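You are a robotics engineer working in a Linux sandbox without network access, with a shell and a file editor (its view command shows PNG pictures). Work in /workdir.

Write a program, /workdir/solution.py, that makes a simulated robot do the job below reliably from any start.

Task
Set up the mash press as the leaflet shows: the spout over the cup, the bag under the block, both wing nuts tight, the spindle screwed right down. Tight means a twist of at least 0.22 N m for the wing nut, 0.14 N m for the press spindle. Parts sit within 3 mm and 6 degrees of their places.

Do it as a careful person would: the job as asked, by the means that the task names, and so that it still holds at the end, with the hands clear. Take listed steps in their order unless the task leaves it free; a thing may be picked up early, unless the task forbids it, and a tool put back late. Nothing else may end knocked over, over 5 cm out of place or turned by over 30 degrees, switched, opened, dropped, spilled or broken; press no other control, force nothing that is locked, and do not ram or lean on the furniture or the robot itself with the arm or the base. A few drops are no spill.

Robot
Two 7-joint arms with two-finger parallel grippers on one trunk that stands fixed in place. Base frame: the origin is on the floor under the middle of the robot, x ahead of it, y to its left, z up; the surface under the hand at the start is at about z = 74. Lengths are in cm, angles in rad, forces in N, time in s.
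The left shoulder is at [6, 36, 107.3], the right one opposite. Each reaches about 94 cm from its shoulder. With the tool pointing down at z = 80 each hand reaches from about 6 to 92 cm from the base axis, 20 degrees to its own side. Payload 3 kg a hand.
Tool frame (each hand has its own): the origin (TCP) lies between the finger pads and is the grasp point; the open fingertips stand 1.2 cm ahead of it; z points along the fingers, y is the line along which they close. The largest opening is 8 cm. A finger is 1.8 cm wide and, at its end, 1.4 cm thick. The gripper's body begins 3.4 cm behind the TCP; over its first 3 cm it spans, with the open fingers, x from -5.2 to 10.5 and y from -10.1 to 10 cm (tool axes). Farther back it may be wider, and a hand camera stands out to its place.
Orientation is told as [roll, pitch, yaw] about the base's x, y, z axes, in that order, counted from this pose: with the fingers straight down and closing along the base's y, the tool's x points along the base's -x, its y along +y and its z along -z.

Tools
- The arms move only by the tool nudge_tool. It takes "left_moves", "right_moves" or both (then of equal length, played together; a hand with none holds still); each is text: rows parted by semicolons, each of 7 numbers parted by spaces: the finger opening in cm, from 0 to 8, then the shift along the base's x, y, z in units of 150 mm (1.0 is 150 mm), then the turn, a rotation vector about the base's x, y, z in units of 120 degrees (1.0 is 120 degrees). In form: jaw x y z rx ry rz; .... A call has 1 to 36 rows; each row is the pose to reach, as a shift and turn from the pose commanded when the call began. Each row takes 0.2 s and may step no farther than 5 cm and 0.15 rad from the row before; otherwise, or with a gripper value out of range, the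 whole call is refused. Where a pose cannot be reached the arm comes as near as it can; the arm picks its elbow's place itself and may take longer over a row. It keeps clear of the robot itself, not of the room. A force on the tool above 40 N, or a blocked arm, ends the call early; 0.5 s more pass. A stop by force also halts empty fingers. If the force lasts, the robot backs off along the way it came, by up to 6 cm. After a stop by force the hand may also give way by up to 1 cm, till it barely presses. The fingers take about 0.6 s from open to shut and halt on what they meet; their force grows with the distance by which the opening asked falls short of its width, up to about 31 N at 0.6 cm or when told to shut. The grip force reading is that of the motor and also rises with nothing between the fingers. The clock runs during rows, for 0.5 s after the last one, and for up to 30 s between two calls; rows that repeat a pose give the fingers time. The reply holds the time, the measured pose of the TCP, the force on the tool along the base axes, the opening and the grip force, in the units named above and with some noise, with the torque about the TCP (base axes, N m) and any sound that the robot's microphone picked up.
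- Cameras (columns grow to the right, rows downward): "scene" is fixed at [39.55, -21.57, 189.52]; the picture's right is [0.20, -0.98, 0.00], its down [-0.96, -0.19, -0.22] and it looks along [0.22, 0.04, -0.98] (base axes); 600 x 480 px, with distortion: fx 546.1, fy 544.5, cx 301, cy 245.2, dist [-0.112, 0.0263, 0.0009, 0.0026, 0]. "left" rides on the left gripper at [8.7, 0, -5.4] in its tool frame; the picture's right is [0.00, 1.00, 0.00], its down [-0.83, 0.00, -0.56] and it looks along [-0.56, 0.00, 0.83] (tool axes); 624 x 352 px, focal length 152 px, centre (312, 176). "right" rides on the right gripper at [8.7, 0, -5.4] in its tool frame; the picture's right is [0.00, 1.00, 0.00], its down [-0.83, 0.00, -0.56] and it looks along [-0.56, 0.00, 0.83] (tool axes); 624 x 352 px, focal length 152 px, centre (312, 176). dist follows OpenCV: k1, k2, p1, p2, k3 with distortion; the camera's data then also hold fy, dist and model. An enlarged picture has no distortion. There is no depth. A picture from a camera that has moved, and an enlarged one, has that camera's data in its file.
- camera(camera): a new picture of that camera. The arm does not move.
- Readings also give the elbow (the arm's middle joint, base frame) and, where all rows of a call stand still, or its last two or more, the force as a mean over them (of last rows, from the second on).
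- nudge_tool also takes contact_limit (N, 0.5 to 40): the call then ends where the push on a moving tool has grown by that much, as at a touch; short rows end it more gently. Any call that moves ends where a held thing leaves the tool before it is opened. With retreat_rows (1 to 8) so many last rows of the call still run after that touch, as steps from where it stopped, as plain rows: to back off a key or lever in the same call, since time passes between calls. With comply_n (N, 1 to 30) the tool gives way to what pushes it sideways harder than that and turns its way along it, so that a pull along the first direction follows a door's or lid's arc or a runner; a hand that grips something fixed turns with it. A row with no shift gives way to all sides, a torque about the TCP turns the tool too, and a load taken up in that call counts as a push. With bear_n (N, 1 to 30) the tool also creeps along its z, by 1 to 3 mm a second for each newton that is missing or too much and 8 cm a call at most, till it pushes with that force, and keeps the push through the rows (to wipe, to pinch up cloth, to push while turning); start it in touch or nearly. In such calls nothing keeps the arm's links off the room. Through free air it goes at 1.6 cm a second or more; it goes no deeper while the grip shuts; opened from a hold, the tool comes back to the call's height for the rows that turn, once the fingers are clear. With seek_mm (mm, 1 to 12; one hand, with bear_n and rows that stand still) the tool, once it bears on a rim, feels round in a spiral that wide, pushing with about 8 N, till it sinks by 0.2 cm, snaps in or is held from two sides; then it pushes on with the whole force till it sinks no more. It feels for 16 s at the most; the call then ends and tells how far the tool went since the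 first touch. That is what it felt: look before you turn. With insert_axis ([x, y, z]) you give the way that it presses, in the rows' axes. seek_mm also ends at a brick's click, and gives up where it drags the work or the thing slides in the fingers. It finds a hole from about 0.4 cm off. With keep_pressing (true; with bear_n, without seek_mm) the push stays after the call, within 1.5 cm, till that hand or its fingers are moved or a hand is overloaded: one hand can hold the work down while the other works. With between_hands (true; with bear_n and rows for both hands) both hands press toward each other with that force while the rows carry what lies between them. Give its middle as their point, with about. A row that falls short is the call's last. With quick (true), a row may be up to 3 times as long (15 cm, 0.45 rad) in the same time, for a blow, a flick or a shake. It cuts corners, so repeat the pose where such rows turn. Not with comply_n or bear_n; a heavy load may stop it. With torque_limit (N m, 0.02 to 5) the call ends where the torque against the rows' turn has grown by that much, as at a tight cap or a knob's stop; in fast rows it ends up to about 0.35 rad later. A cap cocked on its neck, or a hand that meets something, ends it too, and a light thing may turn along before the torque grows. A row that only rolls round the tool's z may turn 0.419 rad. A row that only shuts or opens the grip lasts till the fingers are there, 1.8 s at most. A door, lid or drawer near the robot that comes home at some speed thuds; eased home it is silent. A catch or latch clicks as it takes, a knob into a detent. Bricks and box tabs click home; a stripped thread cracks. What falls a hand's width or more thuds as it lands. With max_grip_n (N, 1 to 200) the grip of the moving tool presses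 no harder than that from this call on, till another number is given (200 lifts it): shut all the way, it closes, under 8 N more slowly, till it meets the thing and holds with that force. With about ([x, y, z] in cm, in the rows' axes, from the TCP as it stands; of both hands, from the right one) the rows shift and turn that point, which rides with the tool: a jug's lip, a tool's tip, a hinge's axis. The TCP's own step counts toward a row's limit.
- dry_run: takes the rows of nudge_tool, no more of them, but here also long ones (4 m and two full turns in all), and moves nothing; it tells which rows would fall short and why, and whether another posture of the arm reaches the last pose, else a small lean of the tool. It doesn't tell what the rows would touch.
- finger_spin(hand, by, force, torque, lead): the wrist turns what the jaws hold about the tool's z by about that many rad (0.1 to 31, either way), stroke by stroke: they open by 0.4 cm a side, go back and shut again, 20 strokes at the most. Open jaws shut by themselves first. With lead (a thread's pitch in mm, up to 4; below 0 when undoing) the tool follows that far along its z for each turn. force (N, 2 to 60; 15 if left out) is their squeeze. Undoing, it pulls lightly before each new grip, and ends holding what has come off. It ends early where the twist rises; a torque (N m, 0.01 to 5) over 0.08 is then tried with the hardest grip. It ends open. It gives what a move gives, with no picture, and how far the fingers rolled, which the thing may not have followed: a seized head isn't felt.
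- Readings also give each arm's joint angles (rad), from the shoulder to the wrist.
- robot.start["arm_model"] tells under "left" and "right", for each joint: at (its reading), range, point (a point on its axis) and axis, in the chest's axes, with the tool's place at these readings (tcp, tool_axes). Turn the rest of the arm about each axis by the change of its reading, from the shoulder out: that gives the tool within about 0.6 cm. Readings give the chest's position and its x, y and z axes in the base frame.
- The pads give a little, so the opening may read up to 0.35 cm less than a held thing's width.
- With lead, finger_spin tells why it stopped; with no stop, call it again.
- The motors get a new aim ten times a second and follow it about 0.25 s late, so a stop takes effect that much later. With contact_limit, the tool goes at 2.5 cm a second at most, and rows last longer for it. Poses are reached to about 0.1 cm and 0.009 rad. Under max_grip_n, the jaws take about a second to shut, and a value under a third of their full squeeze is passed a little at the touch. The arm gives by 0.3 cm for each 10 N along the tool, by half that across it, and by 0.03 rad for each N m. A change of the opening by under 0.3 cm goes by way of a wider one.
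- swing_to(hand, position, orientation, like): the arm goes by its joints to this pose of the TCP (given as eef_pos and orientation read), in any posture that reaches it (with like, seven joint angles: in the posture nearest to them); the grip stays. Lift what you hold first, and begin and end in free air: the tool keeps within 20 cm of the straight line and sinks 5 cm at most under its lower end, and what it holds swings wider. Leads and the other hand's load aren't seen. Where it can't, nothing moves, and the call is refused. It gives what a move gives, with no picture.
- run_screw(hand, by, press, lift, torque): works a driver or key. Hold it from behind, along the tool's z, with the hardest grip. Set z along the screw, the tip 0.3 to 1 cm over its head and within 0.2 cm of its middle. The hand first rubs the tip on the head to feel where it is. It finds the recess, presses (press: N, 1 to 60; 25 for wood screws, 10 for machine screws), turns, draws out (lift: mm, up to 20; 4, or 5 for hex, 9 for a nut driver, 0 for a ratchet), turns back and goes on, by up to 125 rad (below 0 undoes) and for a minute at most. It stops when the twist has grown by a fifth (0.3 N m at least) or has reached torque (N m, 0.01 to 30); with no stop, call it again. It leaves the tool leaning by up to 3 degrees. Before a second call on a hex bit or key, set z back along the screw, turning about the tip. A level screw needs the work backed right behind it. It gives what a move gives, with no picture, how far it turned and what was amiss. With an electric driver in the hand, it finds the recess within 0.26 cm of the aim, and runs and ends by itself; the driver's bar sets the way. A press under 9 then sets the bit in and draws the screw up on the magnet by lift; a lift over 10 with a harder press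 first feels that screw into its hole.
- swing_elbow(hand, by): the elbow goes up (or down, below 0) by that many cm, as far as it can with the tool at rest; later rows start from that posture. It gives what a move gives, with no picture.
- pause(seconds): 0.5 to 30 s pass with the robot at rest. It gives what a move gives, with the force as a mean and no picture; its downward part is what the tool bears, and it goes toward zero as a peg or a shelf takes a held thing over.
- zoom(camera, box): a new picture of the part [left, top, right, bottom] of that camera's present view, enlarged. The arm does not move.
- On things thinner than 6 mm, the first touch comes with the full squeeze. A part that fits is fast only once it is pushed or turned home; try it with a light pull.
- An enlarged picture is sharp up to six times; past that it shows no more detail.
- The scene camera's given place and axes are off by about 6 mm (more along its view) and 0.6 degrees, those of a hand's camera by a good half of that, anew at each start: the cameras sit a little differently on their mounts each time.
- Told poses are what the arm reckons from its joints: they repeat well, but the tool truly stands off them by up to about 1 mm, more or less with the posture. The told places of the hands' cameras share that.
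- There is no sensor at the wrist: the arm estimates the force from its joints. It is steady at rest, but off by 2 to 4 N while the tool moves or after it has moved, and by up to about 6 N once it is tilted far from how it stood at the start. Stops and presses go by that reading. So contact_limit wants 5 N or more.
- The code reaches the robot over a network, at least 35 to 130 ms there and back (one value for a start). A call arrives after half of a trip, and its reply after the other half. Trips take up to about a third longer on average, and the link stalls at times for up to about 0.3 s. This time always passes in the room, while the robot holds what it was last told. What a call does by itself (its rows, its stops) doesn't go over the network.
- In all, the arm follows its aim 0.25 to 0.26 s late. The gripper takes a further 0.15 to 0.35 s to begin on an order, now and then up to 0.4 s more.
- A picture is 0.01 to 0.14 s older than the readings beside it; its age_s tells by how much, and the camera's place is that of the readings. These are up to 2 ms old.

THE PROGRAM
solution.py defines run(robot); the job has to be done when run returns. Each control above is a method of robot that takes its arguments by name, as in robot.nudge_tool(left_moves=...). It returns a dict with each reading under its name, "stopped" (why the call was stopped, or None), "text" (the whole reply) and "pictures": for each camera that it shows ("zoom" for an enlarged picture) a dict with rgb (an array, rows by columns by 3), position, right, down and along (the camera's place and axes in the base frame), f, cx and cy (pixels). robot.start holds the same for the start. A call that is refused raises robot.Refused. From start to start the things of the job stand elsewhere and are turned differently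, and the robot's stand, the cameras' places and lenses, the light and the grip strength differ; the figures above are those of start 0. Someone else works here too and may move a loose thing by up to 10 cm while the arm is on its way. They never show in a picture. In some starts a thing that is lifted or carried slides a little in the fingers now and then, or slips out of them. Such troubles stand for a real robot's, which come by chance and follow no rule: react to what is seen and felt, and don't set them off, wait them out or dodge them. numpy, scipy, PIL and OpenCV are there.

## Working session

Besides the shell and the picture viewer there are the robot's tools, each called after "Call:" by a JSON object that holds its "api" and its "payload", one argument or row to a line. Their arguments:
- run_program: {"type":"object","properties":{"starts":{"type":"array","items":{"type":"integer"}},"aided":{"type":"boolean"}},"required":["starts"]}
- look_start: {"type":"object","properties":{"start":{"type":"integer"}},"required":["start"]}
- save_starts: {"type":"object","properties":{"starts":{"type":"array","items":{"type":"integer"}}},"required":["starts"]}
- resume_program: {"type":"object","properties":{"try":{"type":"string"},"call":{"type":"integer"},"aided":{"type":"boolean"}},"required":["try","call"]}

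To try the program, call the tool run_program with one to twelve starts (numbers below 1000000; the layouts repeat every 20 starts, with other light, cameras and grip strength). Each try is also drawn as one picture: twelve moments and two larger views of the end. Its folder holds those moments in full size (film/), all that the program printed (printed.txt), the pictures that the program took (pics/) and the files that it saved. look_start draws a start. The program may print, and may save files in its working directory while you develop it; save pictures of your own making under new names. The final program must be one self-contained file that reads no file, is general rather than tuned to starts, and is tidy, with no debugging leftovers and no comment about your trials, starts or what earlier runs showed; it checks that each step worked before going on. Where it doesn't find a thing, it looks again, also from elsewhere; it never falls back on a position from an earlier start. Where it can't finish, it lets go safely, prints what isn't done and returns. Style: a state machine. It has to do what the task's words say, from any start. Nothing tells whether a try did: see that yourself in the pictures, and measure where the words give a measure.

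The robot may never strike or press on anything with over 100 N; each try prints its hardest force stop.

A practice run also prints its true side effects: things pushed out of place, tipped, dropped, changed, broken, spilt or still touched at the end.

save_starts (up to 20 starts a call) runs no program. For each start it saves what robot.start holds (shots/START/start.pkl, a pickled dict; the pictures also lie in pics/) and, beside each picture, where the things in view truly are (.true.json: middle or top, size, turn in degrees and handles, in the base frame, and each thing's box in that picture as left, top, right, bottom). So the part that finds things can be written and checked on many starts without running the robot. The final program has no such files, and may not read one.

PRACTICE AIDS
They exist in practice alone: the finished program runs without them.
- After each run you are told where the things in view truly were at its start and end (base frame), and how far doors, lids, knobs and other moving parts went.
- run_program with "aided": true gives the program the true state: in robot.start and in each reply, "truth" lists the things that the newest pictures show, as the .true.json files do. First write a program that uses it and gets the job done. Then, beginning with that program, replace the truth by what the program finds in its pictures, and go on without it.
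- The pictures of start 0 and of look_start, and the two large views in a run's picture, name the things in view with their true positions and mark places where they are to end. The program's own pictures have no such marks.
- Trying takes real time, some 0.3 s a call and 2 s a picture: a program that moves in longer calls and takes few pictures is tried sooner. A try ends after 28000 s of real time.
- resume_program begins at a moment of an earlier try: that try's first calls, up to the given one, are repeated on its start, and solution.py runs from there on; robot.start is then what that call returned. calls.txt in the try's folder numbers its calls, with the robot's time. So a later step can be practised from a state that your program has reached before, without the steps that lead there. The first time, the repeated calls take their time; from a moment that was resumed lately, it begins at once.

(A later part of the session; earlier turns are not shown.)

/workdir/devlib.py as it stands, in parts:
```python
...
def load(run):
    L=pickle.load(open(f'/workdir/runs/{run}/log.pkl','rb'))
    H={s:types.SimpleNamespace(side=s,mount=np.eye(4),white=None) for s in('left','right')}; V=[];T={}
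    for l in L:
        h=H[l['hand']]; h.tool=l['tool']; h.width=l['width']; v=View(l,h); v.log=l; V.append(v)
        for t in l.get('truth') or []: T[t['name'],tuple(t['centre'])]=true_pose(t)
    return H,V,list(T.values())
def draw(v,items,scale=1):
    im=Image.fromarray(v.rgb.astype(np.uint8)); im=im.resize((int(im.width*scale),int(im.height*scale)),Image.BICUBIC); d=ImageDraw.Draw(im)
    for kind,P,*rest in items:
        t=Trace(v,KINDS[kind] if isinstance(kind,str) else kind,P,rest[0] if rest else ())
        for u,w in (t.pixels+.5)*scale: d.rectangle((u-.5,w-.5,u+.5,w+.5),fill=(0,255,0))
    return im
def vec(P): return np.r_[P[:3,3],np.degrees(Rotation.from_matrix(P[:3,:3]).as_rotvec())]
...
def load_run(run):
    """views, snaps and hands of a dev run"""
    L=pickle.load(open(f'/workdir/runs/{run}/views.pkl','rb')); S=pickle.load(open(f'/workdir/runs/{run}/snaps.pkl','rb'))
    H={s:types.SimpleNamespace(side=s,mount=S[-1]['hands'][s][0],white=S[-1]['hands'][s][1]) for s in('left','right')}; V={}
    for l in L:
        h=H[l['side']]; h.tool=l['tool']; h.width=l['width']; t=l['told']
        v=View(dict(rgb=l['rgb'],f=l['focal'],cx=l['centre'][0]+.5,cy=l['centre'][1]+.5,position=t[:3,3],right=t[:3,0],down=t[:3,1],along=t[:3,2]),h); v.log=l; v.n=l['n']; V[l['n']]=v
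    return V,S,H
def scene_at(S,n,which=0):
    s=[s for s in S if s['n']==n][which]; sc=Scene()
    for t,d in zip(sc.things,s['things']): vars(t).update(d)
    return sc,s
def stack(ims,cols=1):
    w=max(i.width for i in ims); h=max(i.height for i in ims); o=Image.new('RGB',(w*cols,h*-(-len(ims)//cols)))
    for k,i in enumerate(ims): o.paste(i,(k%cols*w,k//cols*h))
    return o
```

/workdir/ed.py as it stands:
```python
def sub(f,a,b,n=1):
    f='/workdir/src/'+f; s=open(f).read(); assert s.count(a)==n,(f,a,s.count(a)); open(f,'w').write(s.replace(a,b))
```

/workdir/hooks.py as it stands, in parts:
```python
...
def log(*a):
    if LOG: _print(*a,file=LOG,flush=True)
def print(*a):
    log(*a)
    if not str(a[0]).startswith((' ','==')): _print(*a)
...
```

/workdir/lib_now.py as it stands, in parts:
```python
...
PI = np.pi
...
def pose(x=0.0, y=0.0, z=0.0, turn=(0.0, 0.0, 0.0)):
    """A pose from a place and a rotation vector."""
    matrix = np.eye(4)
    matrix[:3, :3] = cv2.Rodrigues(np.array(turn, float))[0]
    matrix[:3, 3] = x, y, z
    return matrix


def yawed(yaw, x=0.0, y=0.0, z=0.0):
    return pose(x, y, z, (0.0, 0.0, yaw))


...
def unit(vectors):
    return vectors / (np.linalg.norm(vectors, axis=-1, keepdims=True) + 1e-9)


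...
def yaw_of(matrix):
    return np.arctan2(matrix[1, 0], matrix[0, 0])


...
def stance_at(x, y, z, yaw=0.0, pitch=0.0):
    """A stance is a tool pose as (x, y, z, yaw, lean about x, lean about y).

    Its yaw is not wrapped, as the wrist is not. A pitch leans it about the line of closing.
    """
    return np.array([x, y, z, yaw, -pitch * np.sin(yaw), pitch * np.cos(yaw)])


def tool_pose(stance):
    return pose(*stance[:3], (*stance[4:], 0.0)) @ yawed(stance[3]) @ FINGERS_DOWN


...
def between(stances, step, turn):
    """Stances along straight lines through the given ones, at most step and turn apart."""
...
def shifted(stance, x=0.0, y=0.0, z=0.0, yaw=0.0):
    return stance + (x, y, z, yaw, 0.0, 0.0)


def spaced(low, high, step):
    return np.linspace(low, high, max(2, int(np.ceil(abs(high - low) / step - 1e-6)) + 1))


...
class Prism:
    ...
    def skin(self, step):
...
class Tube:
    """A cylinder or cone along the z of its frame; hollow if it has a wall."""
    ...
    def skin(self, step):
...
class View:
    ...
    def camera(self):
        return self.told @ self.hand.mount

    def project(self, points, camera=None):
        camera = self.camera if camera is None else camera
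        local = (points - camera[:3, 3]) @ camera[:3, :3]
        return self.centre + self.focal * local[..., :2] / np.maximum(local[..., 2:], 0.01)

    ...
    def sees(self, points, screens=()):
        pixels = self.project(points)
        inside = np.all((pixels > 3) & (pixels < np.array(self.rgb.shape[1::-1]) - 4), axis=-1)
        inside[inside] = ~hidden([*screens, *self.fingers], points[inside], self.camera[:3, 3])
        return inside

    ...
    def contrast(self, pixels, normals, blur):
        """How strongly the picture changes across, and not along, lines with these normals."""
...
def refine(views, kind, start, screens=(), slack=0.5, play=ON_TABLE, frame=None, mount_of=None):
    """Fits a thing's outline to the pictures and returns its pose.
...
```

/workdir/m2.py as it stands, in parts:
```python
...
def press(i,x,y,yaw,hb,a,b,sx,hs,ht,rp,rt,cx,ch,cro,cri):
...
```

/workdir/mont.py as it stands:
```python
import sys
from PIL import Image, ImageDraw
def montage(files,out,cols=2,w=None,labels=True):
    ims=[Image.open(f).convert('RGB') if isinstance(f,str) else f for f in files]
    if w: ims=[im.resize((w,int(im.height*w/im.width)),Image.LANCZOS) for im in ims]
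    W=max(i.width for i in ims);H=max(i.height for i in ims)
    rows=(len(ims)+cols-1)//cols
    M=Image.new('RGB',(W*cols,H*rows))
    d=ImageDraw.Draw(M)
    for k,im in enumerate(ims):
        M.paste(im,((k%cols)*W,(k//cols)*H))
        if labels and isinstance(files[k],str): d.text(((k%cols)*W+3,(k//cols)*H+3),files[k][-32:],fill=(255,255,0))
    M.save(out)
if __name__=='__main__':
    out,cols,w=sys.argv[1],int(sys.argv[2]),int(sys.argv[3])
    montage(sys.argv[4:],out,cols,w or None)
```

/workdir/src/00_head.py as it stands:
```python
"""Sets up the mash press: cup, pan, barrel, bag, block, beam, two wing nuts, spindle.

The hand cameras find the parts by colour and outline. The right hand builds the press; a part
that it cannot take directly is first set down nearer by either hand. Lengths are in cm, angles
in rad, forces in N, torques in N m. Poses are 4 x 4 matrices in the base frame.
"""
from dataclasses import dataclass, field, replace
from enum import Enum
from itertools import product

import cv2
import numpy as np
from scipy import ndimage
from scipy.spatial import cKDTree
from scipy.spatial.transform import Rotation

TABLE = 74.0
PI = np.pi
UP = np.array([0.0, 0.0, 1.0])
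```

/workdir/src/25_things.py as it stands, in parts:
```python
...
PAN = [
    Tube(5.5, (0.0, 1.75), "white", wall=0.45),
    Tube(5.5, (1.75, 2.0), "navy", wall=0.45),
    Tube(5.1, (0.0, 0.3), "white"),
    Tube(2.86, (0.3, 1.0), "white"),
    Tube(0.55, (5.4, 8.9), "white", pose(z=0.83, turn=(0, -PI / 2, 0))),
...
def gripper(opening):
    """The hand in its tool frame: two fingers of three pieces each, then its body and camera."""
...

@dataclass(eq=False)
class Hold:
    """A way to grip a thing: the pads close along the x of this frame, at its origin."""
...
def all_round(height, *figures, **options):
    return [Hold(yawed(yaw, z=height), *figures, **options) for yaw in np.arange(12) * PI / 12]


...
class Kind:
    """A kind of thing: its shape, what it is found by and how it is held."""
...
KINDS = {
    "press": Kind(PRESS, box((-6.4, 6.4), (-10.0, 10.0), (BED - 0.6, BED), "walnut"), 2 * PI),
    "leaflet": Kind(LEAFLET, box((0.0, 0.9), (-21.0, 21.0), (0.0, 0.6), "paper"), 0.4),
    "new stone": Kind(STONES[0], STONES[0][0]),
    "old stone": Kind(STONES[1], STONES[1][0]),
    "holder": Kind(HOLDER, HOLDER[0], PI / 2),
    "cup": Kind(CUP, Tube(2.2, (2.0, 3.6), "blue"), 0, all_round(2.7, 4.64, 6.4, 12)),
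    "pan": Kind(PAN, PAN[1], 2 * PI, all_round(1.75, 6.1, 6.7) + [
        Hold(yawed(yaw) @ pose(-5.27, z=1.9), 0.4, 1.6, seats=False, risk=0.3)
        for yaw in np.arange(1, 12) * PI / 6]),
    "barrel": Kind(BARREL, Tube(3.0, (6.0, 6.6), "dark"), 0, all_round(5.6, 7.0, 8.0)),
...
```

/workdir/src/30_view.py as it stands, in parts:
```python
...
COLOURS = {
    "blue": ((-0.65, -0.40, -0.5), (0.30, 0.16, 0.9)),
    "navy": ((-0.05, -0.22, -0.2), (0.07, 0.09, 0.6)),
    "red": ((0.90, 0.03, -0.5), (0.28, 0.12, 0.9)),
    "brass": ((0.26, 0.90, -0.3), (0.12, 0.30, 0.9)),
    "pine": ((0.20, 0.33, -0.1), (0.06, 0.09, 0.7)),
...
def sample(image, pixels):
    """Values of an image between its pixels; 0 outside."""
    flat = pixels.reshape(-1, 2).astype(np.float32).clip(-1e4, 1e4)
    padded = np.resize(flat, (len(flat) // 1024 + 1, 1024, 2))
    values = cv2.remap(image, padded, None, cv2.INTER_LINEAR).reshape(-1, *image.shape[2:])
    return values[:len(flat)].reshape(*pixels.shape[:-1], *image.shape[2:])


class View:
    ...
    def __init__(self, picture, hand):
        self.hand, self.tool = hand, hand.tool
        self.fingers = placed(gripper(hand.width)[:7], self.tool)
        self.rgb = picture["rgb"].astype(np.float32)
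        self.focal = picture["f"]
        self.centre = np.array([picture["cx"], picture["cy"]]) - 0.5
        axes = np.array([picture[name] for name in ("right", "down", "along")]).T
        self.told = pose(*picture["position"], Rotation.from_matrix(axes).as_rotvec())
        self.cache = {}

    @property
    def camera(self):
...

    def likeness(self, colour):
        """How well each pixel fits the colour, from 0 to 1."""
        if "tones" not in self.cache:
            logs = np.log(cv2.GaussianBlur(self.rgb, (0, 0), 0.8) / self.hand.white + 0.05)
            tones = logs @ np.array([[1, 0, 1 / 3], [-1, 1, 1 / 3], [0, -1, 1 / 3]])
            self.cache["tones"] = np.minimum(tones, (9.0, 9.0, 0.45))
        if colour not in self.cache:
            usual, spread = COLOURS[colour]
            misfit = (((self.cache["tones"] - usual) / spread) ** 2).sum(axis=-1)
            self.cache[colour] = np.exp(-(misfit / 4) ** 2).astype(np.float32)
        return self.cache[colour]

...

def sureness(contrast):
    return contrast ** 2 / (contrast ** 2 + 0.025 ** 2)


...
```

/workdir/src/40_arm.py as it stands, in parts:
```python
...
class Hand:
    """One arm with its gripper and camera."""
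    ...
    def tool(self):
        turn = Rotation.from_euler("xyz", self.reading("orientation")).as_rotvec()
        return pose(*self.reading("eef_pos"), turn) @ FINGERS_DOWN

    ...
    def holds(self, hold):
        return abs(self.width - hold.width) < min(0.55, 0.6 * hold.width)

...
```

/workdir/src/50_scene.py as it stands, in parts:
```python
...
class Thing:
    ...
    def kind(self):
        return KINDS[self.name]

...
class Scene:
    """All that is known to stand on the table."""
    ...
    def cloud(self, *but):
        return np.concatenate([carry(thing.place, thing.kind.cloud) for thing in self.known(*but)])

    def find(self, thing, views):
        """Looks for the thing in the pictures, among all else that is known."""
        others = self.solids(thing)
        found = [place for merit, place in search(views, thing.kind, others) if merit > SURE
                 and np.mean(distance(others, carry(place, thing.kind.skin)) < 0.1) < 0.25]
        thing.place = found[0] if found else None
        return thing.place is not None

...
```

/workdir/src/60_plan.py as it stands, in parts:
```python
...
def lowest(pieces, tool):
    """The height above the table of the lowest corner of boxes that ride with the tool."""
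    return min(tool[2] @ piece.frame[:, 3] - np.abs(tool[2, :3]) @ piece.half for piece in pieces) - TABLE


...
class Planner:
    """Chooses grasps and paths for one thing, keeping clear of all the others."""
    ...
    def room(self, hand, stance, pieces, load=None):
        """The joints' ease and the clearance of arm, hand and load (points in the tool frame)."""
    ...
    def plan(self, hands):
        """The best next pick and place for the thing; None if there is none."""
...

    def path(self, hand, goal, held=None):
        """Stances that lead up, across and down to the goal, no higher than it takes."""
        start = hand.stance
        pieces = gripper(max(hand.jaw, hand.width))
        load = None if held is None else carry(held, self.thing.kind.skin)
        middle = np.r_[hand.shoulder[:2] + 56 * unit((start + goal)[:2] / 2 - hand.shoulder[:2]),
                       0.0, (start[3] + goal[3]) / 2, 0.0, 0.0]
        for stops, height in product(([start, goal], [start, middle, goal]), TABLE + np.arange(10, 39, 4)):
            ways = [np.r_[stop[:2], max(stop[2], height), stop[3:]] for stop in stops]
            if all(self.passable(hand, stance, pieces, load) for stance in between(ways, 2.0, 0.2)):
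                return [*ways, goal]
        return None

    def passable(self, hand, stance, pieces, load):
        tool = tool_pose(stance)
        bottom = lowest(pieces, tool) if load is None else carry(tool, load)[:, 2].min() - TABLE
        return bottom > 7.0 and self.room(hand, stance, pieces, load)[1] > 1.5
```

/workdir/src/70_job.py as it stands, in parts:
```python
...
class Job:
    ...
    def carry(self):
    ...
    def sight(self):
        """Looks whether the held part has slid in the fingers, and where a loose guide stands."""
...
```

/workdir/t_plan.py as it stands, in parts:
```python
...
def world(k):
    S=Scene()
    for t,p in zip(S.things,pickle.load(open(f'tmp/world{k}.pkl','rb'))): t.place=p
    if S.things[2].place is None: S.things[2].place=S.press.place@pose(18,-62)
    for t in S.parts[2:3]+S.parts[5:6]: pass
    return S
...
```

```bash
cd /workdir && cat > t_mem.py <<'E'
from devlib import *
import resource
V,S,H=load_run('037_start3'); print(len(V),[ (n,V[n].rgb.shape) for n in list(V)[:3]])
V={n:v for n,v in V.items() if n<=33}
print('rss',resource.getrusage(resource.RUSAGE_SELF).ru_maxrss/1e3)
R=[v for n,v in V.items() if v.hand is H['right'] and n<25]; L=[v for v in V.values() if v.hand is H['left']]; print(len(R),len(L))
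sc=Scene(); t0=time.process_time(); sc.find(sc.press,R); print('press',time.process_time()-t0,'rss',resource.getrusage(resource.RUSAGE_SELF).ru_maxrss/1e3)
for th in sorted(sc.things[1:], key=lambda t:-t.kind.size):
    t0=time.process_time(); sc.find(th,R+L); print(th.name,round(time.process_time()-t0,1),'rss',resource.getrusage(resource.RUSAGE_SELF).ru_maxrss/1e3)
E
python t_mem.py; free -m; nproc; python -c "
import resource,solution; print(resource.getrusage(resource.RUSAGE_SELF).ru_maxrss/1e3)"; cat runs/037_start2/printed.txt; ls -la runs/037_start2 runs/037_start16
```

```text
78 [(3, (352, 624, 3)), (5, (352, 624, 3)), (7, (352, 624, 3))]
rss 346.06
7 4
press 7.266582871 rss 346.06
leaflet 3.0 rss 346.06
leaflet 2.7 rss 346.06
beam 2.5 rss 346.06
pan 3.7 rss 349.312
new stone 1.6 rss 349.312
old stone 1.4 rss 349.312
holder 1.9 rss 349.312
barrel 2.8 rss 349.312
block 0.8 rss 349.312
bag 1.9 rss 355.62
spindle 3.4 rss 384.872
cup 1.2 rss 384.872
nut 4.5 rss 384.872
nut 3.2 rss 384.872
               total        used        free      shared  buff/cache   available
Mem:            3984         337        3159          13         716        3647
Swap:              0           0           0
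2
89.836
runs/037_start16:
total 2240
drwxr-xr-x  4 agent agent    4096 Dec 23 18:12 .
drwxr-xr-x 70 agent agent    4096 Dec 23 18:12 ..
drwxr-xr-x  2 agent agent    4096 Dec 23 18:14 .link
-rw-r--r--  1 agent agent 2187836 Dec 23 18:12 first.pkl
-rw-r--r--  1 agent agent    1977 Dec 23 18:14 log.txt
drwxr-xr-x  2 agent agent    4096 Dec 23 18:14 pics
-rw-r--r--  1 agent agent       0 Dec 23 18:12 printed.txt
-rw-r--r--  1 agent agent     908 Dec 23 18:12 snaps.pkl
-rw-r--r--  1 agent agent   76184 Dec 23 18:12 solution.py

runs/037_start2:
total 2240
drwxr-xr-x  4 agent agent    4096 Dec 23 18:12 .
drwxr-xr-x 70 agent agent    4096 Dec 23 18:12 ..
drwxr-xr-x  2 agent agent    4096 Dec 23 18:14 .link
-rw-r--r--  1 agent agent 2187839 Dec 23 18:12 first.pkl
-rw-r--r--  1 agent agent    2014 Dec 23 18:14 log.txt
drwxr-xr-x  2 agent agent    4096 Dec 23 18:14 pics
-rw-r--r--  1 agent agent       0 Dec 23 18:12 printed.txt
-rw-r--r--  1 agent agent     908 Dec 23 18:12 snaps.pkl
-rw-r--r--  1 agent agent   76184 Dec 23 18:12 solution.py
```

```bash
cd /workdir && dmesg 2>/dev/null | tail -3; cat /sys/fs/cgroup/memory.events 2>/dev/null; cat > t_v.py <<'E'
from devlib import *
ims=[]
for run,ns in (('037_start8',(382,384,389)),('037_start13',(409,411,416))):
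    V,S,H=load_run(run)
    for n in ns:
        n=min(V,key=lambda k:abs(k-n)); v=V[n]
        s=[s for s in S if s['n']>=n][0]; P=v.tool@s['step']['seen']
        ims.append(draw(v,[('spindle',P)]))
        print(run,n,v.focal,vec(s['step']['held']),vec(s['step']['seen']))
stack([ims[i] for i in (0,3,1,4,2,5)],2).save('tmp/v.png')
E
python t_v.py
```

```text
037_start8 382 283.4 [   5.73    0.01    7.52 -106.03 -105.84   35.3 ] [   5.57    0.01    7.59 -106.78 -106.6    34.42]
037_start8 384 207.7 [   6.16   -0.05    7.26 -105.49 -105.11   36.01] [   6.     -0.05    7.33 -106.24 -105.88   35.14]
037_start8 389 199.1 [   6.16   -0.05    7.26 -105.49 -105.11   36.01] [   6.     -0.05    7.33 -106.24 -105.88   35.14]
037_start13 409 244.5 [   5.66    0.07    7.45 -105.96 -106.16   35.7 ] [   5.39    0.09    7.61 -107.24 -107.51   34.17]
037_start13 411 180.9 [   6.1    -0.06    7.31 -105.3  -105.08   35.87] [   5.84   -0.04    7.48 -106.59 -106.42   34.36]
037_start13 416 176.1 [   6.1    -0.06    7.31 -105.3  -105.08   35.87] [   5.84   -0.04    7.48 -106.59 -106.42   34.36]
```

View /workdir/tmp/v.png

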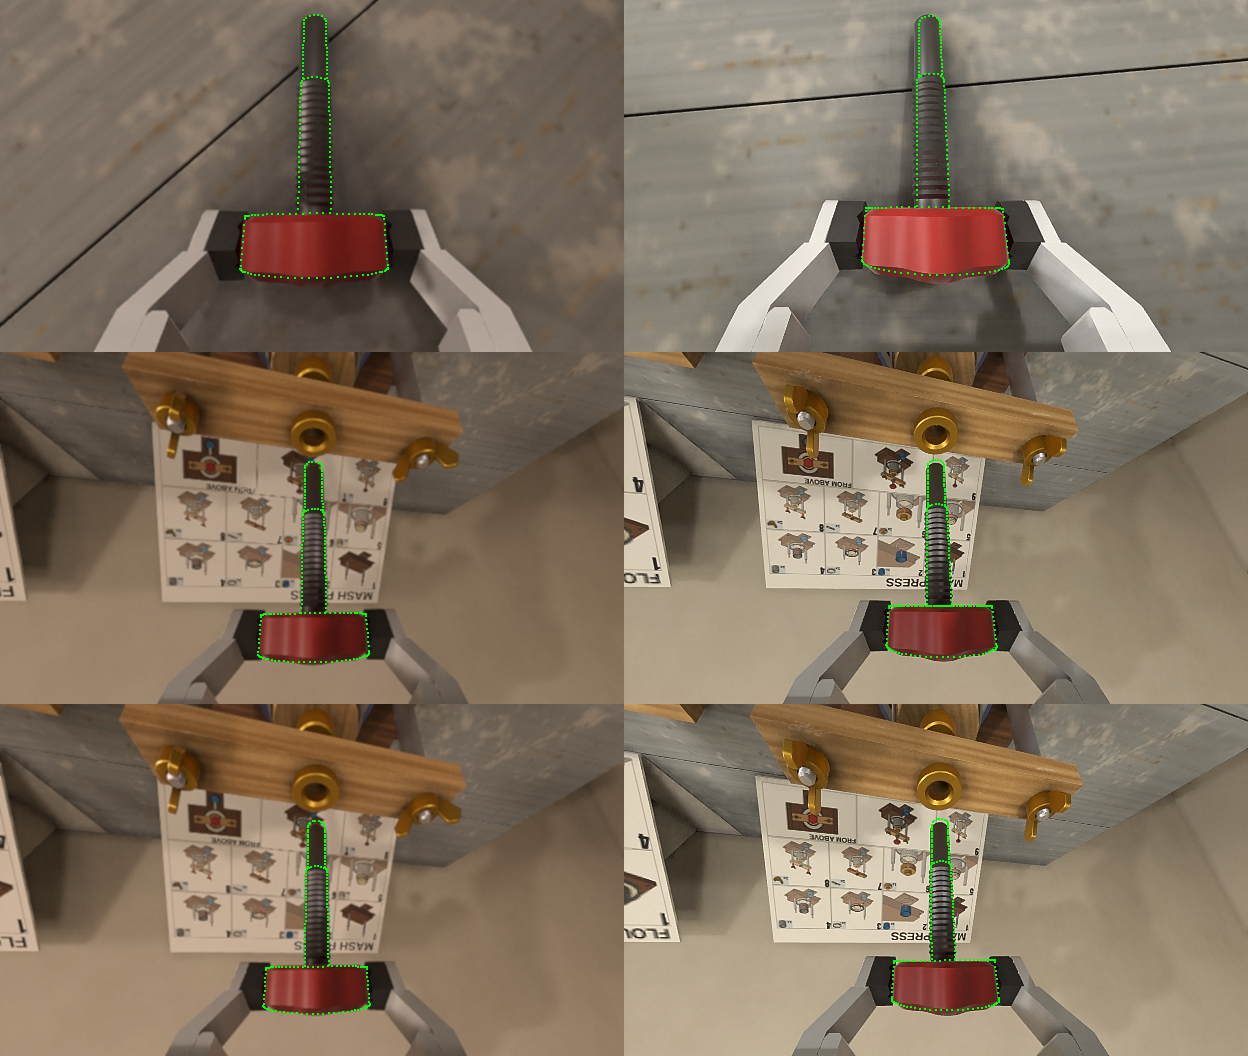

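```bash
cd /workdir
grep -h "not where" -B4 runs/03*/log.txt | grep "==\|not where"; cat > t_v.py <<'E'
from devlib import *
ims=[]
V,S,H=load_run('037_start5')
for n in (51,55,57,64,66):
    n=min(V,key=lambda k:abs(k-n)); v=V[n]
    s=[s for s in S if s['n']>=n][0]; sc,_=scene_at(S,s['n']); P=sc.parts[1].place if n!=57 else v.tool@s['step']['held']
    ims.append(draw(v,[('pan',P)])); print(n,vec(P))
V,S,H=load_run('037_start12'); ims.append(draw(V[59],[]))
stack(ims,2).save('tmp/v.png')
E
python t_v.py
```

```text
== APPROACH barrel @66 t=148
barrel: it is not where it was
== APPROACH nut @231 t=435
nut: it is not where it was
== APPROACH nut @259 t=515
nut: it is not where it was
== APPROACH pan @50 t=130
pan: it is not where it was
== APPROACH cup @32 t=65
cup: it is not where it was
51 [ 60.91  15.43  74.    -0.    -0.   -95.61]
55 [  60.83   15.24   74.03   -0.12    0.06 -116.06]
57 [ 67.23 -19.3   81.74  -0.52   0.74 -19.66]
64 [ 66.92 -19.1   78.73   0.48  -1.04   0.27]
66 [ 66.92 -19.1   78.73   0.48  -1.04   0.27]
```

View /workdir/tmp/v.png

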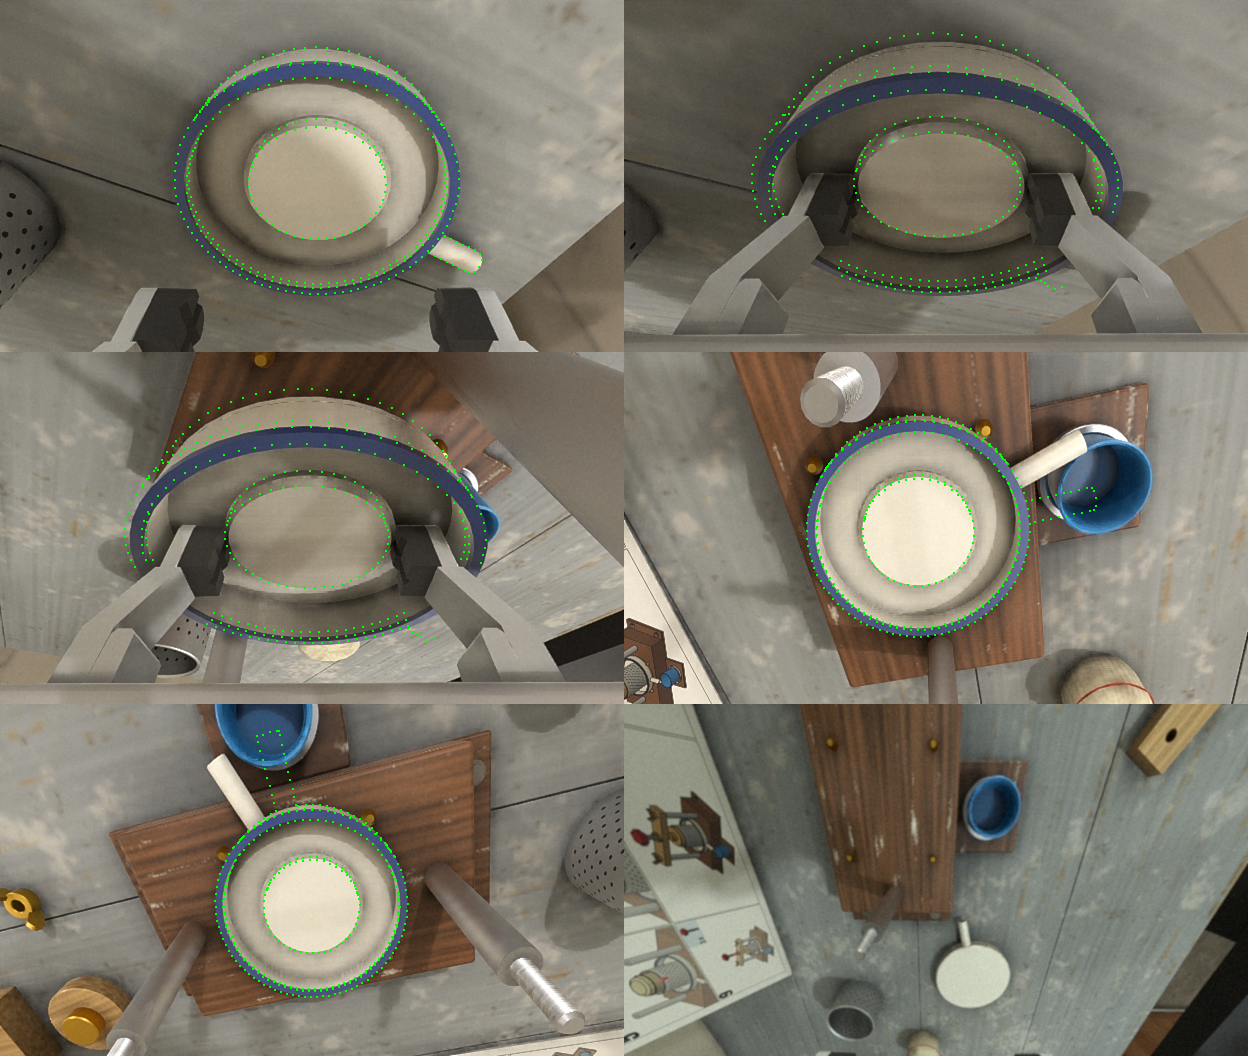

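```bash
cd /workdir && cat > t_dim.py <<'E'
from devlib import *
import re
# circle (r,z) scan of the pan, pose from a fit with z fixed
data=[]
for k in (3,8,10,13,17,19):
    V,S,H=load_run(f'037_start{k}')
    for i,s in enumerate(S):
        if s['part']==1 and s['state'] in('INSPECT','APPROACH'):
            n0,n1=s['n'],S[i+1]['n']; sc,_=scene_at(S,n1,-1) if False else (None,None)
            P=S[i+1]['things'][7]['place'].copy(); P=yawed(yaw_of(P),P[0,3],P[1,3],74+(4.5 if s['state']=='INSPECT' else 0))
            vs=[v for n,v in V.items() if n0<n<=n1]
            P=refine(vs,KINDS['pan'],P,(),0.2,(1,1,0,0,0,.05))
            data+= [(v,P) for v in vs]
    del V
def score(r,z,side):
    tot=[]
    for v,P in data:
        a=np.linspace(0,2*PI,120,endpoint=False); out=np.c_[np.cos(a),np.sin(a),0*a]
        pts=carry(P,out*r+[0,0,z]); way=np.c_[-np.sin(a),np.cos(a),0*a]@P[:3,:3].T
        toward=unit((v.camera[:3,3]-P[:3,3])*[1,1,0]); c=(out@P[:3,:3].T)@toward
        m=v.sees(pts)&(c>0.5 if side=='near' else c<-0.5 if side=='far' else abs(c)<0.4)
        px=v.project(pts); nn=unit(v.project(pts+.01*way)-px)[:,::-1]*(1,-1)
        if m.sum()>3: tot.append(v.contrast(px[m],nn[m],1.0).mean())
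    return np.mean(tot)
for z in (2.0,1.0):
  for side in('near','flank','far'):
    rs=np.arange(4.6,6.0,.025) if z==2 else np.arange(2.5,3.3,.025); s=np.array([score(r,z,side) for r in rs])
    print(z,side,[(round(rs[i],3),round(s[i],3)) for i in range(1,len(s)-1) if s[i]>s[i-1] and s[i]>s[i+1]])
E
python t_dim.py; python - <<'E'
import json
print([t for t in json.load(open('/workdir/shots/0/pics/000_scene.true.json'))['things']])
E
```

```text
2.0 near [(np.float64(4.775), np.float64(0.035)), (np.float64(5.1), np.float64(0.097)), (np.float64(5.525), np.float64(0.14)), (np.float64(5.675), np.float64(0.078)), (np.float64(5.925), np.float64(0.025))]
2.0 flank [(np.float64(4.9), np.float64(0.048)), (np.float64(5.125), np.float64(0.143)), (np.float64(5.55), np.float64(0.115))]
2.0 far [(np.float64(4.7), np.float64(0.023)), (np.float64(5.075), np.float64(0.177)), (np.float64(5.575), np.float64(0.11)), (np.float64(5.975), np.float64(0.019))]
1.0 near [(np.float64(2.525), np.float64(0.002)), (np.float64(2.575), np.float64(0.002)), (np.float64(2.9), np.float64(0.098)), (np.float64(3.175), np.float64(0.036))]
1.0 flank [(np.float64(2.6), np.float64(0.002)), (np.float64(2.9), np.float64(0.091))]
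1.0 far [(np.float64(2.875), np.float64(0.091))]
[{'name': 'drip cup', 'centre': [55.3, -14.2, 75.8], 'size': [4.8, 4.7, 3.6], 'yaw': -124.0, 'tilt': 0, 'foot_top_z': [74.0, 77.6], 'box': [270, 276, 294, 299]}, {'name': 'drip pan', 'centre': [48.5, 3.6, 75.0], 'size': [11.0, 14.4, 2.0], 'yaw': -102.0, 'tilt': 0, 'foot_top_z': [74.0, 76.0], 'box': [170, 269, 224, 336]}, {'name': 'perforated barrel', 'centre': [73.6, 9.4, 77.3], 'size': [7.0, 7.0, 6.6], 'yaw': -120.0, 'tilt': 0, 'foot_top_z': [74.0, 80.6], 'box': [174, 163, 212, 204]}, {'name': 'cassava mash bag', 'centre': [86.4, 17.8, 76.6], 'size': [5.8, 5.8, 5.2], 'yaw': -116.0, 'tilt': 0, 'foot_top_z': [74.0, 79.2], 'box': [158, 110, 186, 141]}, {'name': 'pressing block', 'centre': [80.3, -33.4, 75.8], 'size': [6.2, 6.2, 3.6], 'yaw': -52.0, 'tilt': 0, 'foot_top_z': [74.0, 77.6], 'box': [377, 180, 407, 210]}, {'name': 'cross beam', 'centre': [56.5, -31.0, 75.4], 'size': [19.6, 3.6, 2.8], 'yaw': -66.0, 'tilt': 0, 'foot_top_z': [74.0, 76.8], 'box': [315, 280, 411, 317]}, {'name': 'wing nut', 'centre': [69.5, -30.9, 75.2], 'size': [4.2, 1.9, 2.4], 'yaw': -88.0, 'tilt': 0, 'foot_top_z': [74.0, 76.4], 'box': [363, 236, 383, 245]}, {'name': 'wing nut', 'centre': [64.6, -44.7, 75.2], 'size': [4.2, 1.9, 2.4], 'yaw': 72.0, 'tilt': 0, 'foot_top_z': [74.0, 76.4], 'box': [425, 268, 443, 279]}, {'name': 'press spindle', 'centre': [92.8, -42.0, 75.5], 'size': [4.9, 4.2, 10.0], 'yaw': 46.0, 'tilt': 80, 'foot_top_z': [72.5, 78.5], 'box': [420, 128, 463, 165]}]
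```

```bash
cd /workdir && cat > t_moved.py <<'E'
import pickle,glob,sys,numpy as np
NAMES={'cup':'drip cup','pan':'drip pan','barrel':'perforated barrel','bag':'cassava mash bag','block':'pressing block','beam':'cross beam','nut':'wing nut','spindle':'press spindle'}
ORDER=['cup','pan','barrel','bag','block','beam','nut','nut','spindle']
for d in sorted(sum([glob.glob(f'/workdir/runs/{a}*') for a in sys.argv[1:]],[])):
    try: L=pickle.load(open(d+'/views.pkl','rb')); S=pickle.load(open(d+'/snaps.pkl','rb'))
    except Exception: continue
    last={}
    for l in L:
        s=[s for s in S if s['n']<l['n']][-1]; cur=None if s['part'] is None else s['part']
        gripped={ORDER[x['part']] for x in S if x['n']<l['n'] and x['state']=='GRIP'}
        for t in l['truth'] or []:
            k=[a for a,b in NAMES.items() if b==t['name']]; k=k[0] if k else t['name']
            if k in gripped: continue
            c=np.array(t['centre']); old=last.setdefault(k,[])
            if old and min(np.linalg.norm(c-o[0]) for o in old)>0.5 and (k!='nut' or len(old)>=2):
                print(d[-12:],k,'moved to',c,'from',[o[0] for o in old],'last seen',[o[1] for o in old],'now',l['n'],s['state'],cur is not None and ORDER[cur])
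            m=[o for o in old if np.linalg.norm(c-o[0])<=0.5]
            if m: m[0][1]=l['n']
            else: old.append([c,l['n']])
E
python t_moved.py 030 036 037
```

```text
s/030_start0 leaflet moved to [ 99.4 -76.   87.3] from [array([ 99.4, -14. ,  87.3])] last seen [5] now 14 SURVEY False
s/030_start0 barrel moved to [76.5  5.  77.3] from [array([73.6,  9.4, 77.3])] last seen [66] now 68 APPROACH barrel
s/030_start1 leaflet moved to [ 94.5 -81.   87.3] from [array([ 92.7, -19.2,  87.3])] last seen [5] now 14 SURVEY False
/036_start14 leaflet moved to [104.4 -71.   87.3] from [array([104.1,  -3.8,  87.3])] last seen [5] now 14 SURVEY False
s/036_start4 leaflet moved to [ 94.5 -81.   87.3] from [array([ 94. , -18.1,  87.3])] last seen [5] now 14 SURVEY False
s/036_start6 leaflet moved to [ 99.4 -76.   87.3] from [array([ 99.4, -14. ,  87.3])] last seen [5] now 14 SURVEY False
s/036_start7 leaflet moved to [ 99.4 -76.   87.3] from [array([ 99.4, -14. ,  87.3])] last seen [5] now 14 SURVEY False
s/036_start7 pan moved to [53.8 20.3 75. ] from [array([57.5, 16.1, 75. ])] last seen [50] now 52 APPROACH pan
/037_start10 leaflet moved to [ 99.4 -76.   87.3] from [array([ 99. , -16. ,  87.3])] last seen [5] now 14 SURVEY False
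/037_start12 leaflet moved to [ 99.4 -76.   87.3] from [array([ 99.4, -14. ,  87.3])] last seen [5] now 14 SURVEY False
/037_start13 leaflet moved to [ 99.8 -19.4  87.3] from [array([ 99.4, -76. ,  87.3])] last seen [14] now 16 SURVEY False
/037_start17 leaflet moved to [ 94.5 -81.   87.3] from [array([ 95. , -21. ,  87.3])] last seen [5] now 14 SURVEY False
/037_start18 leaflet moved to [ 99.4 -76.   87.3] from [array([ 99.4, -14. ,  87.3])] last seen [5] now 14 SURVEY False
/037_start18 barrel moved to [76.3  6.7 77.3] from [array([75.8,  7. , 77.3])] last seen [56] now 60 SEARCH pan
/037_start19 leaflet moved to [ 99.5 -81.   87.3] from [array([ 99.4, -19. ,  87.3])] last seen [5] now 14 SURVEY False
s/037_start3 leaflet moved to [ 99.4 -76.   87.3] from [array([ 99. , -11.6,  87.3])] last seen [5] now 14 SURVEY False
s/037_start5 leaflet moved to [ 94.4 -81.   87.3] from [array([ 94.7, -15.4,  87.3])] last seen [9] now 14 SURVEY False
s/037_start8 leaflet moved to [ 99.4 -76.   87.3] from [array([100.1, -15. ,  87.3])] last seen [5] now 14 SURVEY False
s/037_start9 leaflet moved to [ 94.5 -81.   87.3] from [array([ 95. , -17.7,  87.3])] last seen [5] now 14 SURVEY False
s/037_start9 cup moved to [50.6 -6.1 75.8] from [array([55.4, -8.6, 75.8])] last seen [32] now 34 APPROACH cup
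```

```bash
cd /workdir && cp -r src src_v1 && python - <<'E'
from ed import sub
# ---- memory
sub('00_head.py','from enum import Enum\n','from enum import Enum\nfrom functools import lru_cache\n')
sub('30_view.py','self.rgb = picture["rgb"].astype(np.float32)','self.rgb = picture["rgb"]')
sub('30_view.py','''        self.cache = {}

''','''
''')
s=open('src/30_view.py').read()
a=s.index('    def likeness(self, colour):'); b=s.index('def sureness')
s=s[:a]+'''    @lru_cache(12)
    def tones(self):
        logs = np.log(cv2.GaussianBlur(np.float32(self.rgb), (0, 0), 0.8) / self.hand.white + 0.05)
        tones = logs @ np.array([[1, 0, 1 / 3], [-1, 1, 1 / 3], [0, -1, 1 / 3]])
        return np.float16(np.minimum(tones, (9.0, 9.0, 0.45)))

    @lru_cache(24)
    def likeness(self, colour):
        """How well each pixel fits the colour, from 0 to 1."""
        usual, spread = np.float32(COLOURS[colour])
        misfit = (((self.tones() - usual) / spread) ** 2).sum(axis=-1)
        return np.exp(-(misfit / 4) ** 2)

    @lru_cache(20)
    def edges(self, blur):
        """The direction and the strength of the change at each pixel."""
        rgb = np.float32(self.rgb)
        level = cv2.GaussianBlur(rgb.mean(axis=2), (0, 0), 5 * blur) + 25
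        slopes = np.gradient(cv2.GaussianBlur(rgb, (0, 0), blur * 0.9), axis=(0, 1))
        dy, dx = np.array(slopes) * (blur / level)[..., None]
        return np.dstack([(dx * dx - dy * dy).mean(2), (2 * dx * dy).mean(2)])

    def contrast(self, pixels, normals, blur):
        """How strongly the picture changes across, and not along, lines with these normals."""
        tensor = sample(self.edges(round(blur * 2) / 2), pixels)
        x, y = normals[..., 0], normals[..., 1]
        return np.sqrt(np.maximum(tensor[..., 0] * (x * x - y * y) + tensor[..., 1] * 2 * x * y, 0))


'''+s[b:]
open('src/30_view.py','w').write(s)
# ---- pan
sub('25_things.py','Tube(5.5, (1.75, 2.0), "navy", wall=0.45)','Tube(5.55, (1.75, 2.0), "navy", wall=0.46)')
sub('25_things.py','Tube(5.5, (0.0, 1.75), "white", wall=0.45)','Tube(5.5, (0.0, 1.75), "white", wall=0.36)')
sub('25_things.py','Tube(5.1, (0.0, 0.3), "white")','Tube(5.2, (0.0, 0.3), "white")')
sub('25_things.py','Tube(2.86, (0.3, 1.0), "white")','Tube(2.89, (0.3, 1.0), "white")')
sub('25_things.py','''    "pan": Kind(PAN, PAN[1], 2 * PI, all_round(1.75, 6.1, 6.7) + [
        Hold(yawed(yaw) @ pose(-5.27, z=1.9), 0.4, 1.6, seats=False, risk=0.3)
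        for yaw in np.arange(1, 12) * PI / 6]),''','''    "pan": Kind(PAN, PAN[1], 2 * PI, [
        Hold(yawed(yaw) @ pose(-5.32, z=1.8), 0.38, 1.5, risk=0.15 * abs(yaw))
        for yaw in spaced(-PI, PI, PI / 9)[1:] if abs(yaw) > 0.1]),''')
# ---- path
s=open('src/60_plan.py').read()
a=s.index('    def path(self, hand')
s=s[:a]+'''    def path(self, hand, goal, held=None):
        """Stances that lead to the goal; None if there is no way."""
        start, pieces = hand.stance, gripper(max(hand.jaw, hand.width))
        load = None if held is None else carry(held, self.thing.kind.skin)
        low = [] if held is None else self.low_ways(start, goal, pieces, load)
        for floor, gap, choice in ((2.0, 1.0, low), (7.0, 1.5, self.high_ways(hand, start, goal))):
            for ways in choice:
                if all(self.passable(hand, stance, pieces, load, floor, gap)
                       for stance in between(ways, 2.0, 0.2)):
                    return [*ways, goal]
        return None

    def passable(self, hand, stance, pieces, load, floor, gap):
        tool = tool_pose(stance)
        bottom = lowest(pieces, tool) if load is None else carry(tool, load)[:, 2].min() - TABLE
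        return bottom > floor and self.room(hand, stance, pieces, load)[1] > gap

    @staticmethod
    def high_ways(hand, start, goal):
        """Ways up, across and down, the lowest first."""
        middle = stance_at(*hand.shoulder[:2] + 56 * unit((start + goal)[:2] / 2 - hand.shoulder[:2]),
                           0.0, (start[3] + goal[3]) / 2)
        for stops, height in product(([start, goal], [start, middle, goal]), TABLE + np.arange(10, 39, 4)):
            yield [np.r_[stop[:2], max(stop[2], height), stop[3:]] for stop in stops]

    def low_ways(self, start, goal, pieces, load):
        """Ways on which a load stays low and over bare table; where a fall does least harm first."""
        relief, body = Relief(self.points), np.vstack([load, skin(pieces, 1.5)[0]])
        options = []
        for stops in detours(start * (1, 1, 0, 1, 1, 1), goal * (1, 1, 0, 1, 1, 1)):
            ways = np.array([stops[0], *between(stops, 2.0, 0.13)])
            points = np.array([carry(tool_pose(stance), body) for stance in ways])
            ground = relief.under(points)
            for floor in (3.0, 8.0, 14.0):
                need = TABLE + (np.maximum(ground + 2.0, floor) - points[..., 2]).max(axis=1)
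                need = np.maximum(ndimage.maximum_filter1d(need, 3), np.r_[start[2], 0 * need[2:], goal[2]])
                heights = np.minimum(np.maximum.accumulate(need), np.maximum.accumulate(need[::-1])[::-1])
                fall = heights + points[:, :len(load), 2].min(axis=1) - TABLE
                harm = fall + 25 * (ground[:, :len(load)].max(axis=1) > 0)
                rows = np.maximum(np.abs(np.diff(heights, prepend=start[2])) / 4, 1)
                options.append((harm @ rows, np.c_[ways[:, :2], heights, ways[:, 3:]]))
        return [ways for _, ways in sorted(options, key=lambda option: option[0])]
'''
s=s.replace('''@dataclass
class Plan:''','''def detours(start, goal):
    """The stops of ways to the goal: straight, or in a curve to come in from one side."""
    yield [start, goal]
    for radius, angle, aside in product((11, 18), np.arange(12) * PI / 6, (-9, 0, 9)):
        gate = shifted(goal, radius * np.cos(angle), radius * np.sin(angle))
        bend = shifted((start + gate) / 2, *unit((gate - start)[1::-1]) * (aside, -aside))
        if all(41 < x < 86 and -52 < y < 25 for x, y in (gate[:2], bend[:2])):
            yield [start, bend, gate, goal]


class Relief:
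    """The height of what stands on the table, each thing taken 1.1 cm wider all round."""
    CORNER, CELL = np.array([0.0, -120.0]), 0.25

    def __init__(self, points):
        heights = np.zeros((520, 800), np.float32)
        np.maximum.at(heights, self.cells(points), points[:, 2] - TABLE)
        self.heights = cv2.dilate(heights, cv2.getStructuringElement(cv2.MORPH_ELLIPSE, (9, 9)))

    def cells(self, points):
        cells = ((points[..., :2] - self.CORNER) / self.CELL).astype(int).clip(0, (519, 799))
        return cells[..., 0], cells[..., 1]

    def under(self, points):
        return self.heights[self.cells(points)]


@dataclass
class Plan:''')
open('src/60_plan.py','w').write(s)
E
cat > t_low.py <<'E'
from t_plan import *
class FH(Hand):
    stance=None; width=0
ims=[]
for k in eval(sys.argv[1]):
    S=world(k); H=[Hand(link,'right'),Hand(link,'left')]
    for h in H: h.__class__=FH; h.stance=stance_at(34,-50*h.sign,112)
    im=Image.new('RGB',(640,480),'white'); d=ImageDraw.Draw(im); px=lambda p:((35-p[1])*6.4,(105-p[0])*6.4)
    for p in S.cloud(): d.point(px(p),fill=(120,120,120))
    line=f'{k}:'
    for t,c in zip(S.parts,['blue','navy','black','orange','green','brown','gold','olive','red']):
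        for n in range(4):
            t0=time.time(); p=Planner(S,t).plan(H); t1=time.time()
            if p is None: line+=f' {t.name} NO PLAN'; break
            h=p.hand; h.stance=p.grasp; h.jaw=0; h.width=p.hold.width
            b=Planner(S,t).path(h,shifted(p.release,z=t.mouth-t.drop+2.5 if p.seats else 2),p.held)
            t.place=tool_pose(p.release)@p.held
            if b is None: line+=f' {t.name} NO PATH'
            else:
                rows=between([p.grasp,*b],4,.13); fall=np.array([carry(tool_pose(s)@p.held,t.kind.skin)[:,2].min()-74 for s in rows])
                line+=f" {t.name[:3]}{h.side[0].upper()}{t.kind.holds.index(p.hold)}{'' if p.seats else '>'}(c{p.cost:.1f} n{len(rows)} hi{(fall>9).sum()} max{fall.max():.0f}{' HIGH' if len(b)<=4 else ''} {t1-t0:.0f}+{time.time()-t1:.0f}s)"
                for s,f in zip(rows,fall):
                    u,v=px(carry(tool_pose(s)@p.held,t.kind.skin).mean(0)); r=1+f/6; d.ellipse((u-r,v-r,u+r,v+r),outline=c)
            if p.seats: break
        t.place=S.press.place@t.seat
    print(line,flush=True); ims.append(im)
stack(ims[:4],2).save('tmp/v.png')
E
python t_low.py "[0,5,9,18]"
```

```text
0: cupR6(c0.1 n6 hi0 max4 1+0s) panR7(c0.5 n22 hi0 max8 1+0s) barR8(c0.6 n28 hi0 max8 2+0s) bagL4>(c1.5 n23 hi0 max3 4+0s) bagR6(c0.6 n22 hi8 max14 3+0s) bloR10(c0.4 n20 hi16 max22 1+0s) beaR0(c0.2 n23 hi11 max22 0+0s) nutR0(c0.1 n28 hi8 max22 0+0s) nutR0(c0.1 n32 hi11 max22 0+0s) spiR3>(c4.4 n20 hi0 max6 3+0s) spiR0(c1.9 n36 hi16 max21 3+1s)
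5: cupR1(c0.1 n22 hi0 max4 1+0s) panR8(c0.9 n37 hi10 max22 1+0s) barR9(c0.0 n19 hi14 max22 0+0s) bagR8(c0.6 n18 hi8 max14 2+0s) bloR9(c0.2 n21 hi8 max14 0+0s) beaR0(c0.0 n32 hi12 max22 0+0s) nutR0(c0.1 n23 hi9 max22 0+0s) nutR0(c0.1 n35 hi12 max22 0+0s) spiR11>(c3.6 n33 hi7 max13 2+0s) spiR0(c1.3 n34 hi13 max21 0+0s)
9: cupR7(c0.1 n10 hi0 max4 1+0s) panR7(c0.5 n26 hi0 max8 1+0s) barR7(c0.1 n13 hi9 max15 0+0s) bagL3>(c1.0 n15 hi0 max3 4+0s) bagR10(c0.6 n24 hi8 max14 2+0s) bloR3(c0.4 n25 hi8 max14 1+0s) beaR0(c0.1 n23 hi11 max22 0+0s) nutR0(c0.1 n14 hi9 max22 0+0s) nutR0(c0.1 n37 hi11 max22 0+0s) spiR9>(c1.9 n18 hi0 max6 2+0s) spiR0(c1.3 n41 hi12 max21 0+1s)
18: cupR9(c0.1 n11 hi0 max4 1+0s) panR7(c0.6 n26 hi0 max8 0+0s) barR8(c0.7 n28 hi0 max8 2+0s) bagL6>(c1.8 n25 hi0 max3 4+0s) bagR7(c0.6 n23 hi8 max14 3+0s) bloR2(c0.4 n33 hi23 max22 1+0s) beaR0(c0.0 n23 hi11 max22 0+0s) nutR0(c0.1 n21 hi10 max22 0+0s) nutR0(c0.1 n32 hi11 max22 0+0s) spiR2>(c4.2 n20 hi0 max5 2+0s) spiR0(c1.3 n30 hi13 max22 0+1s)
```

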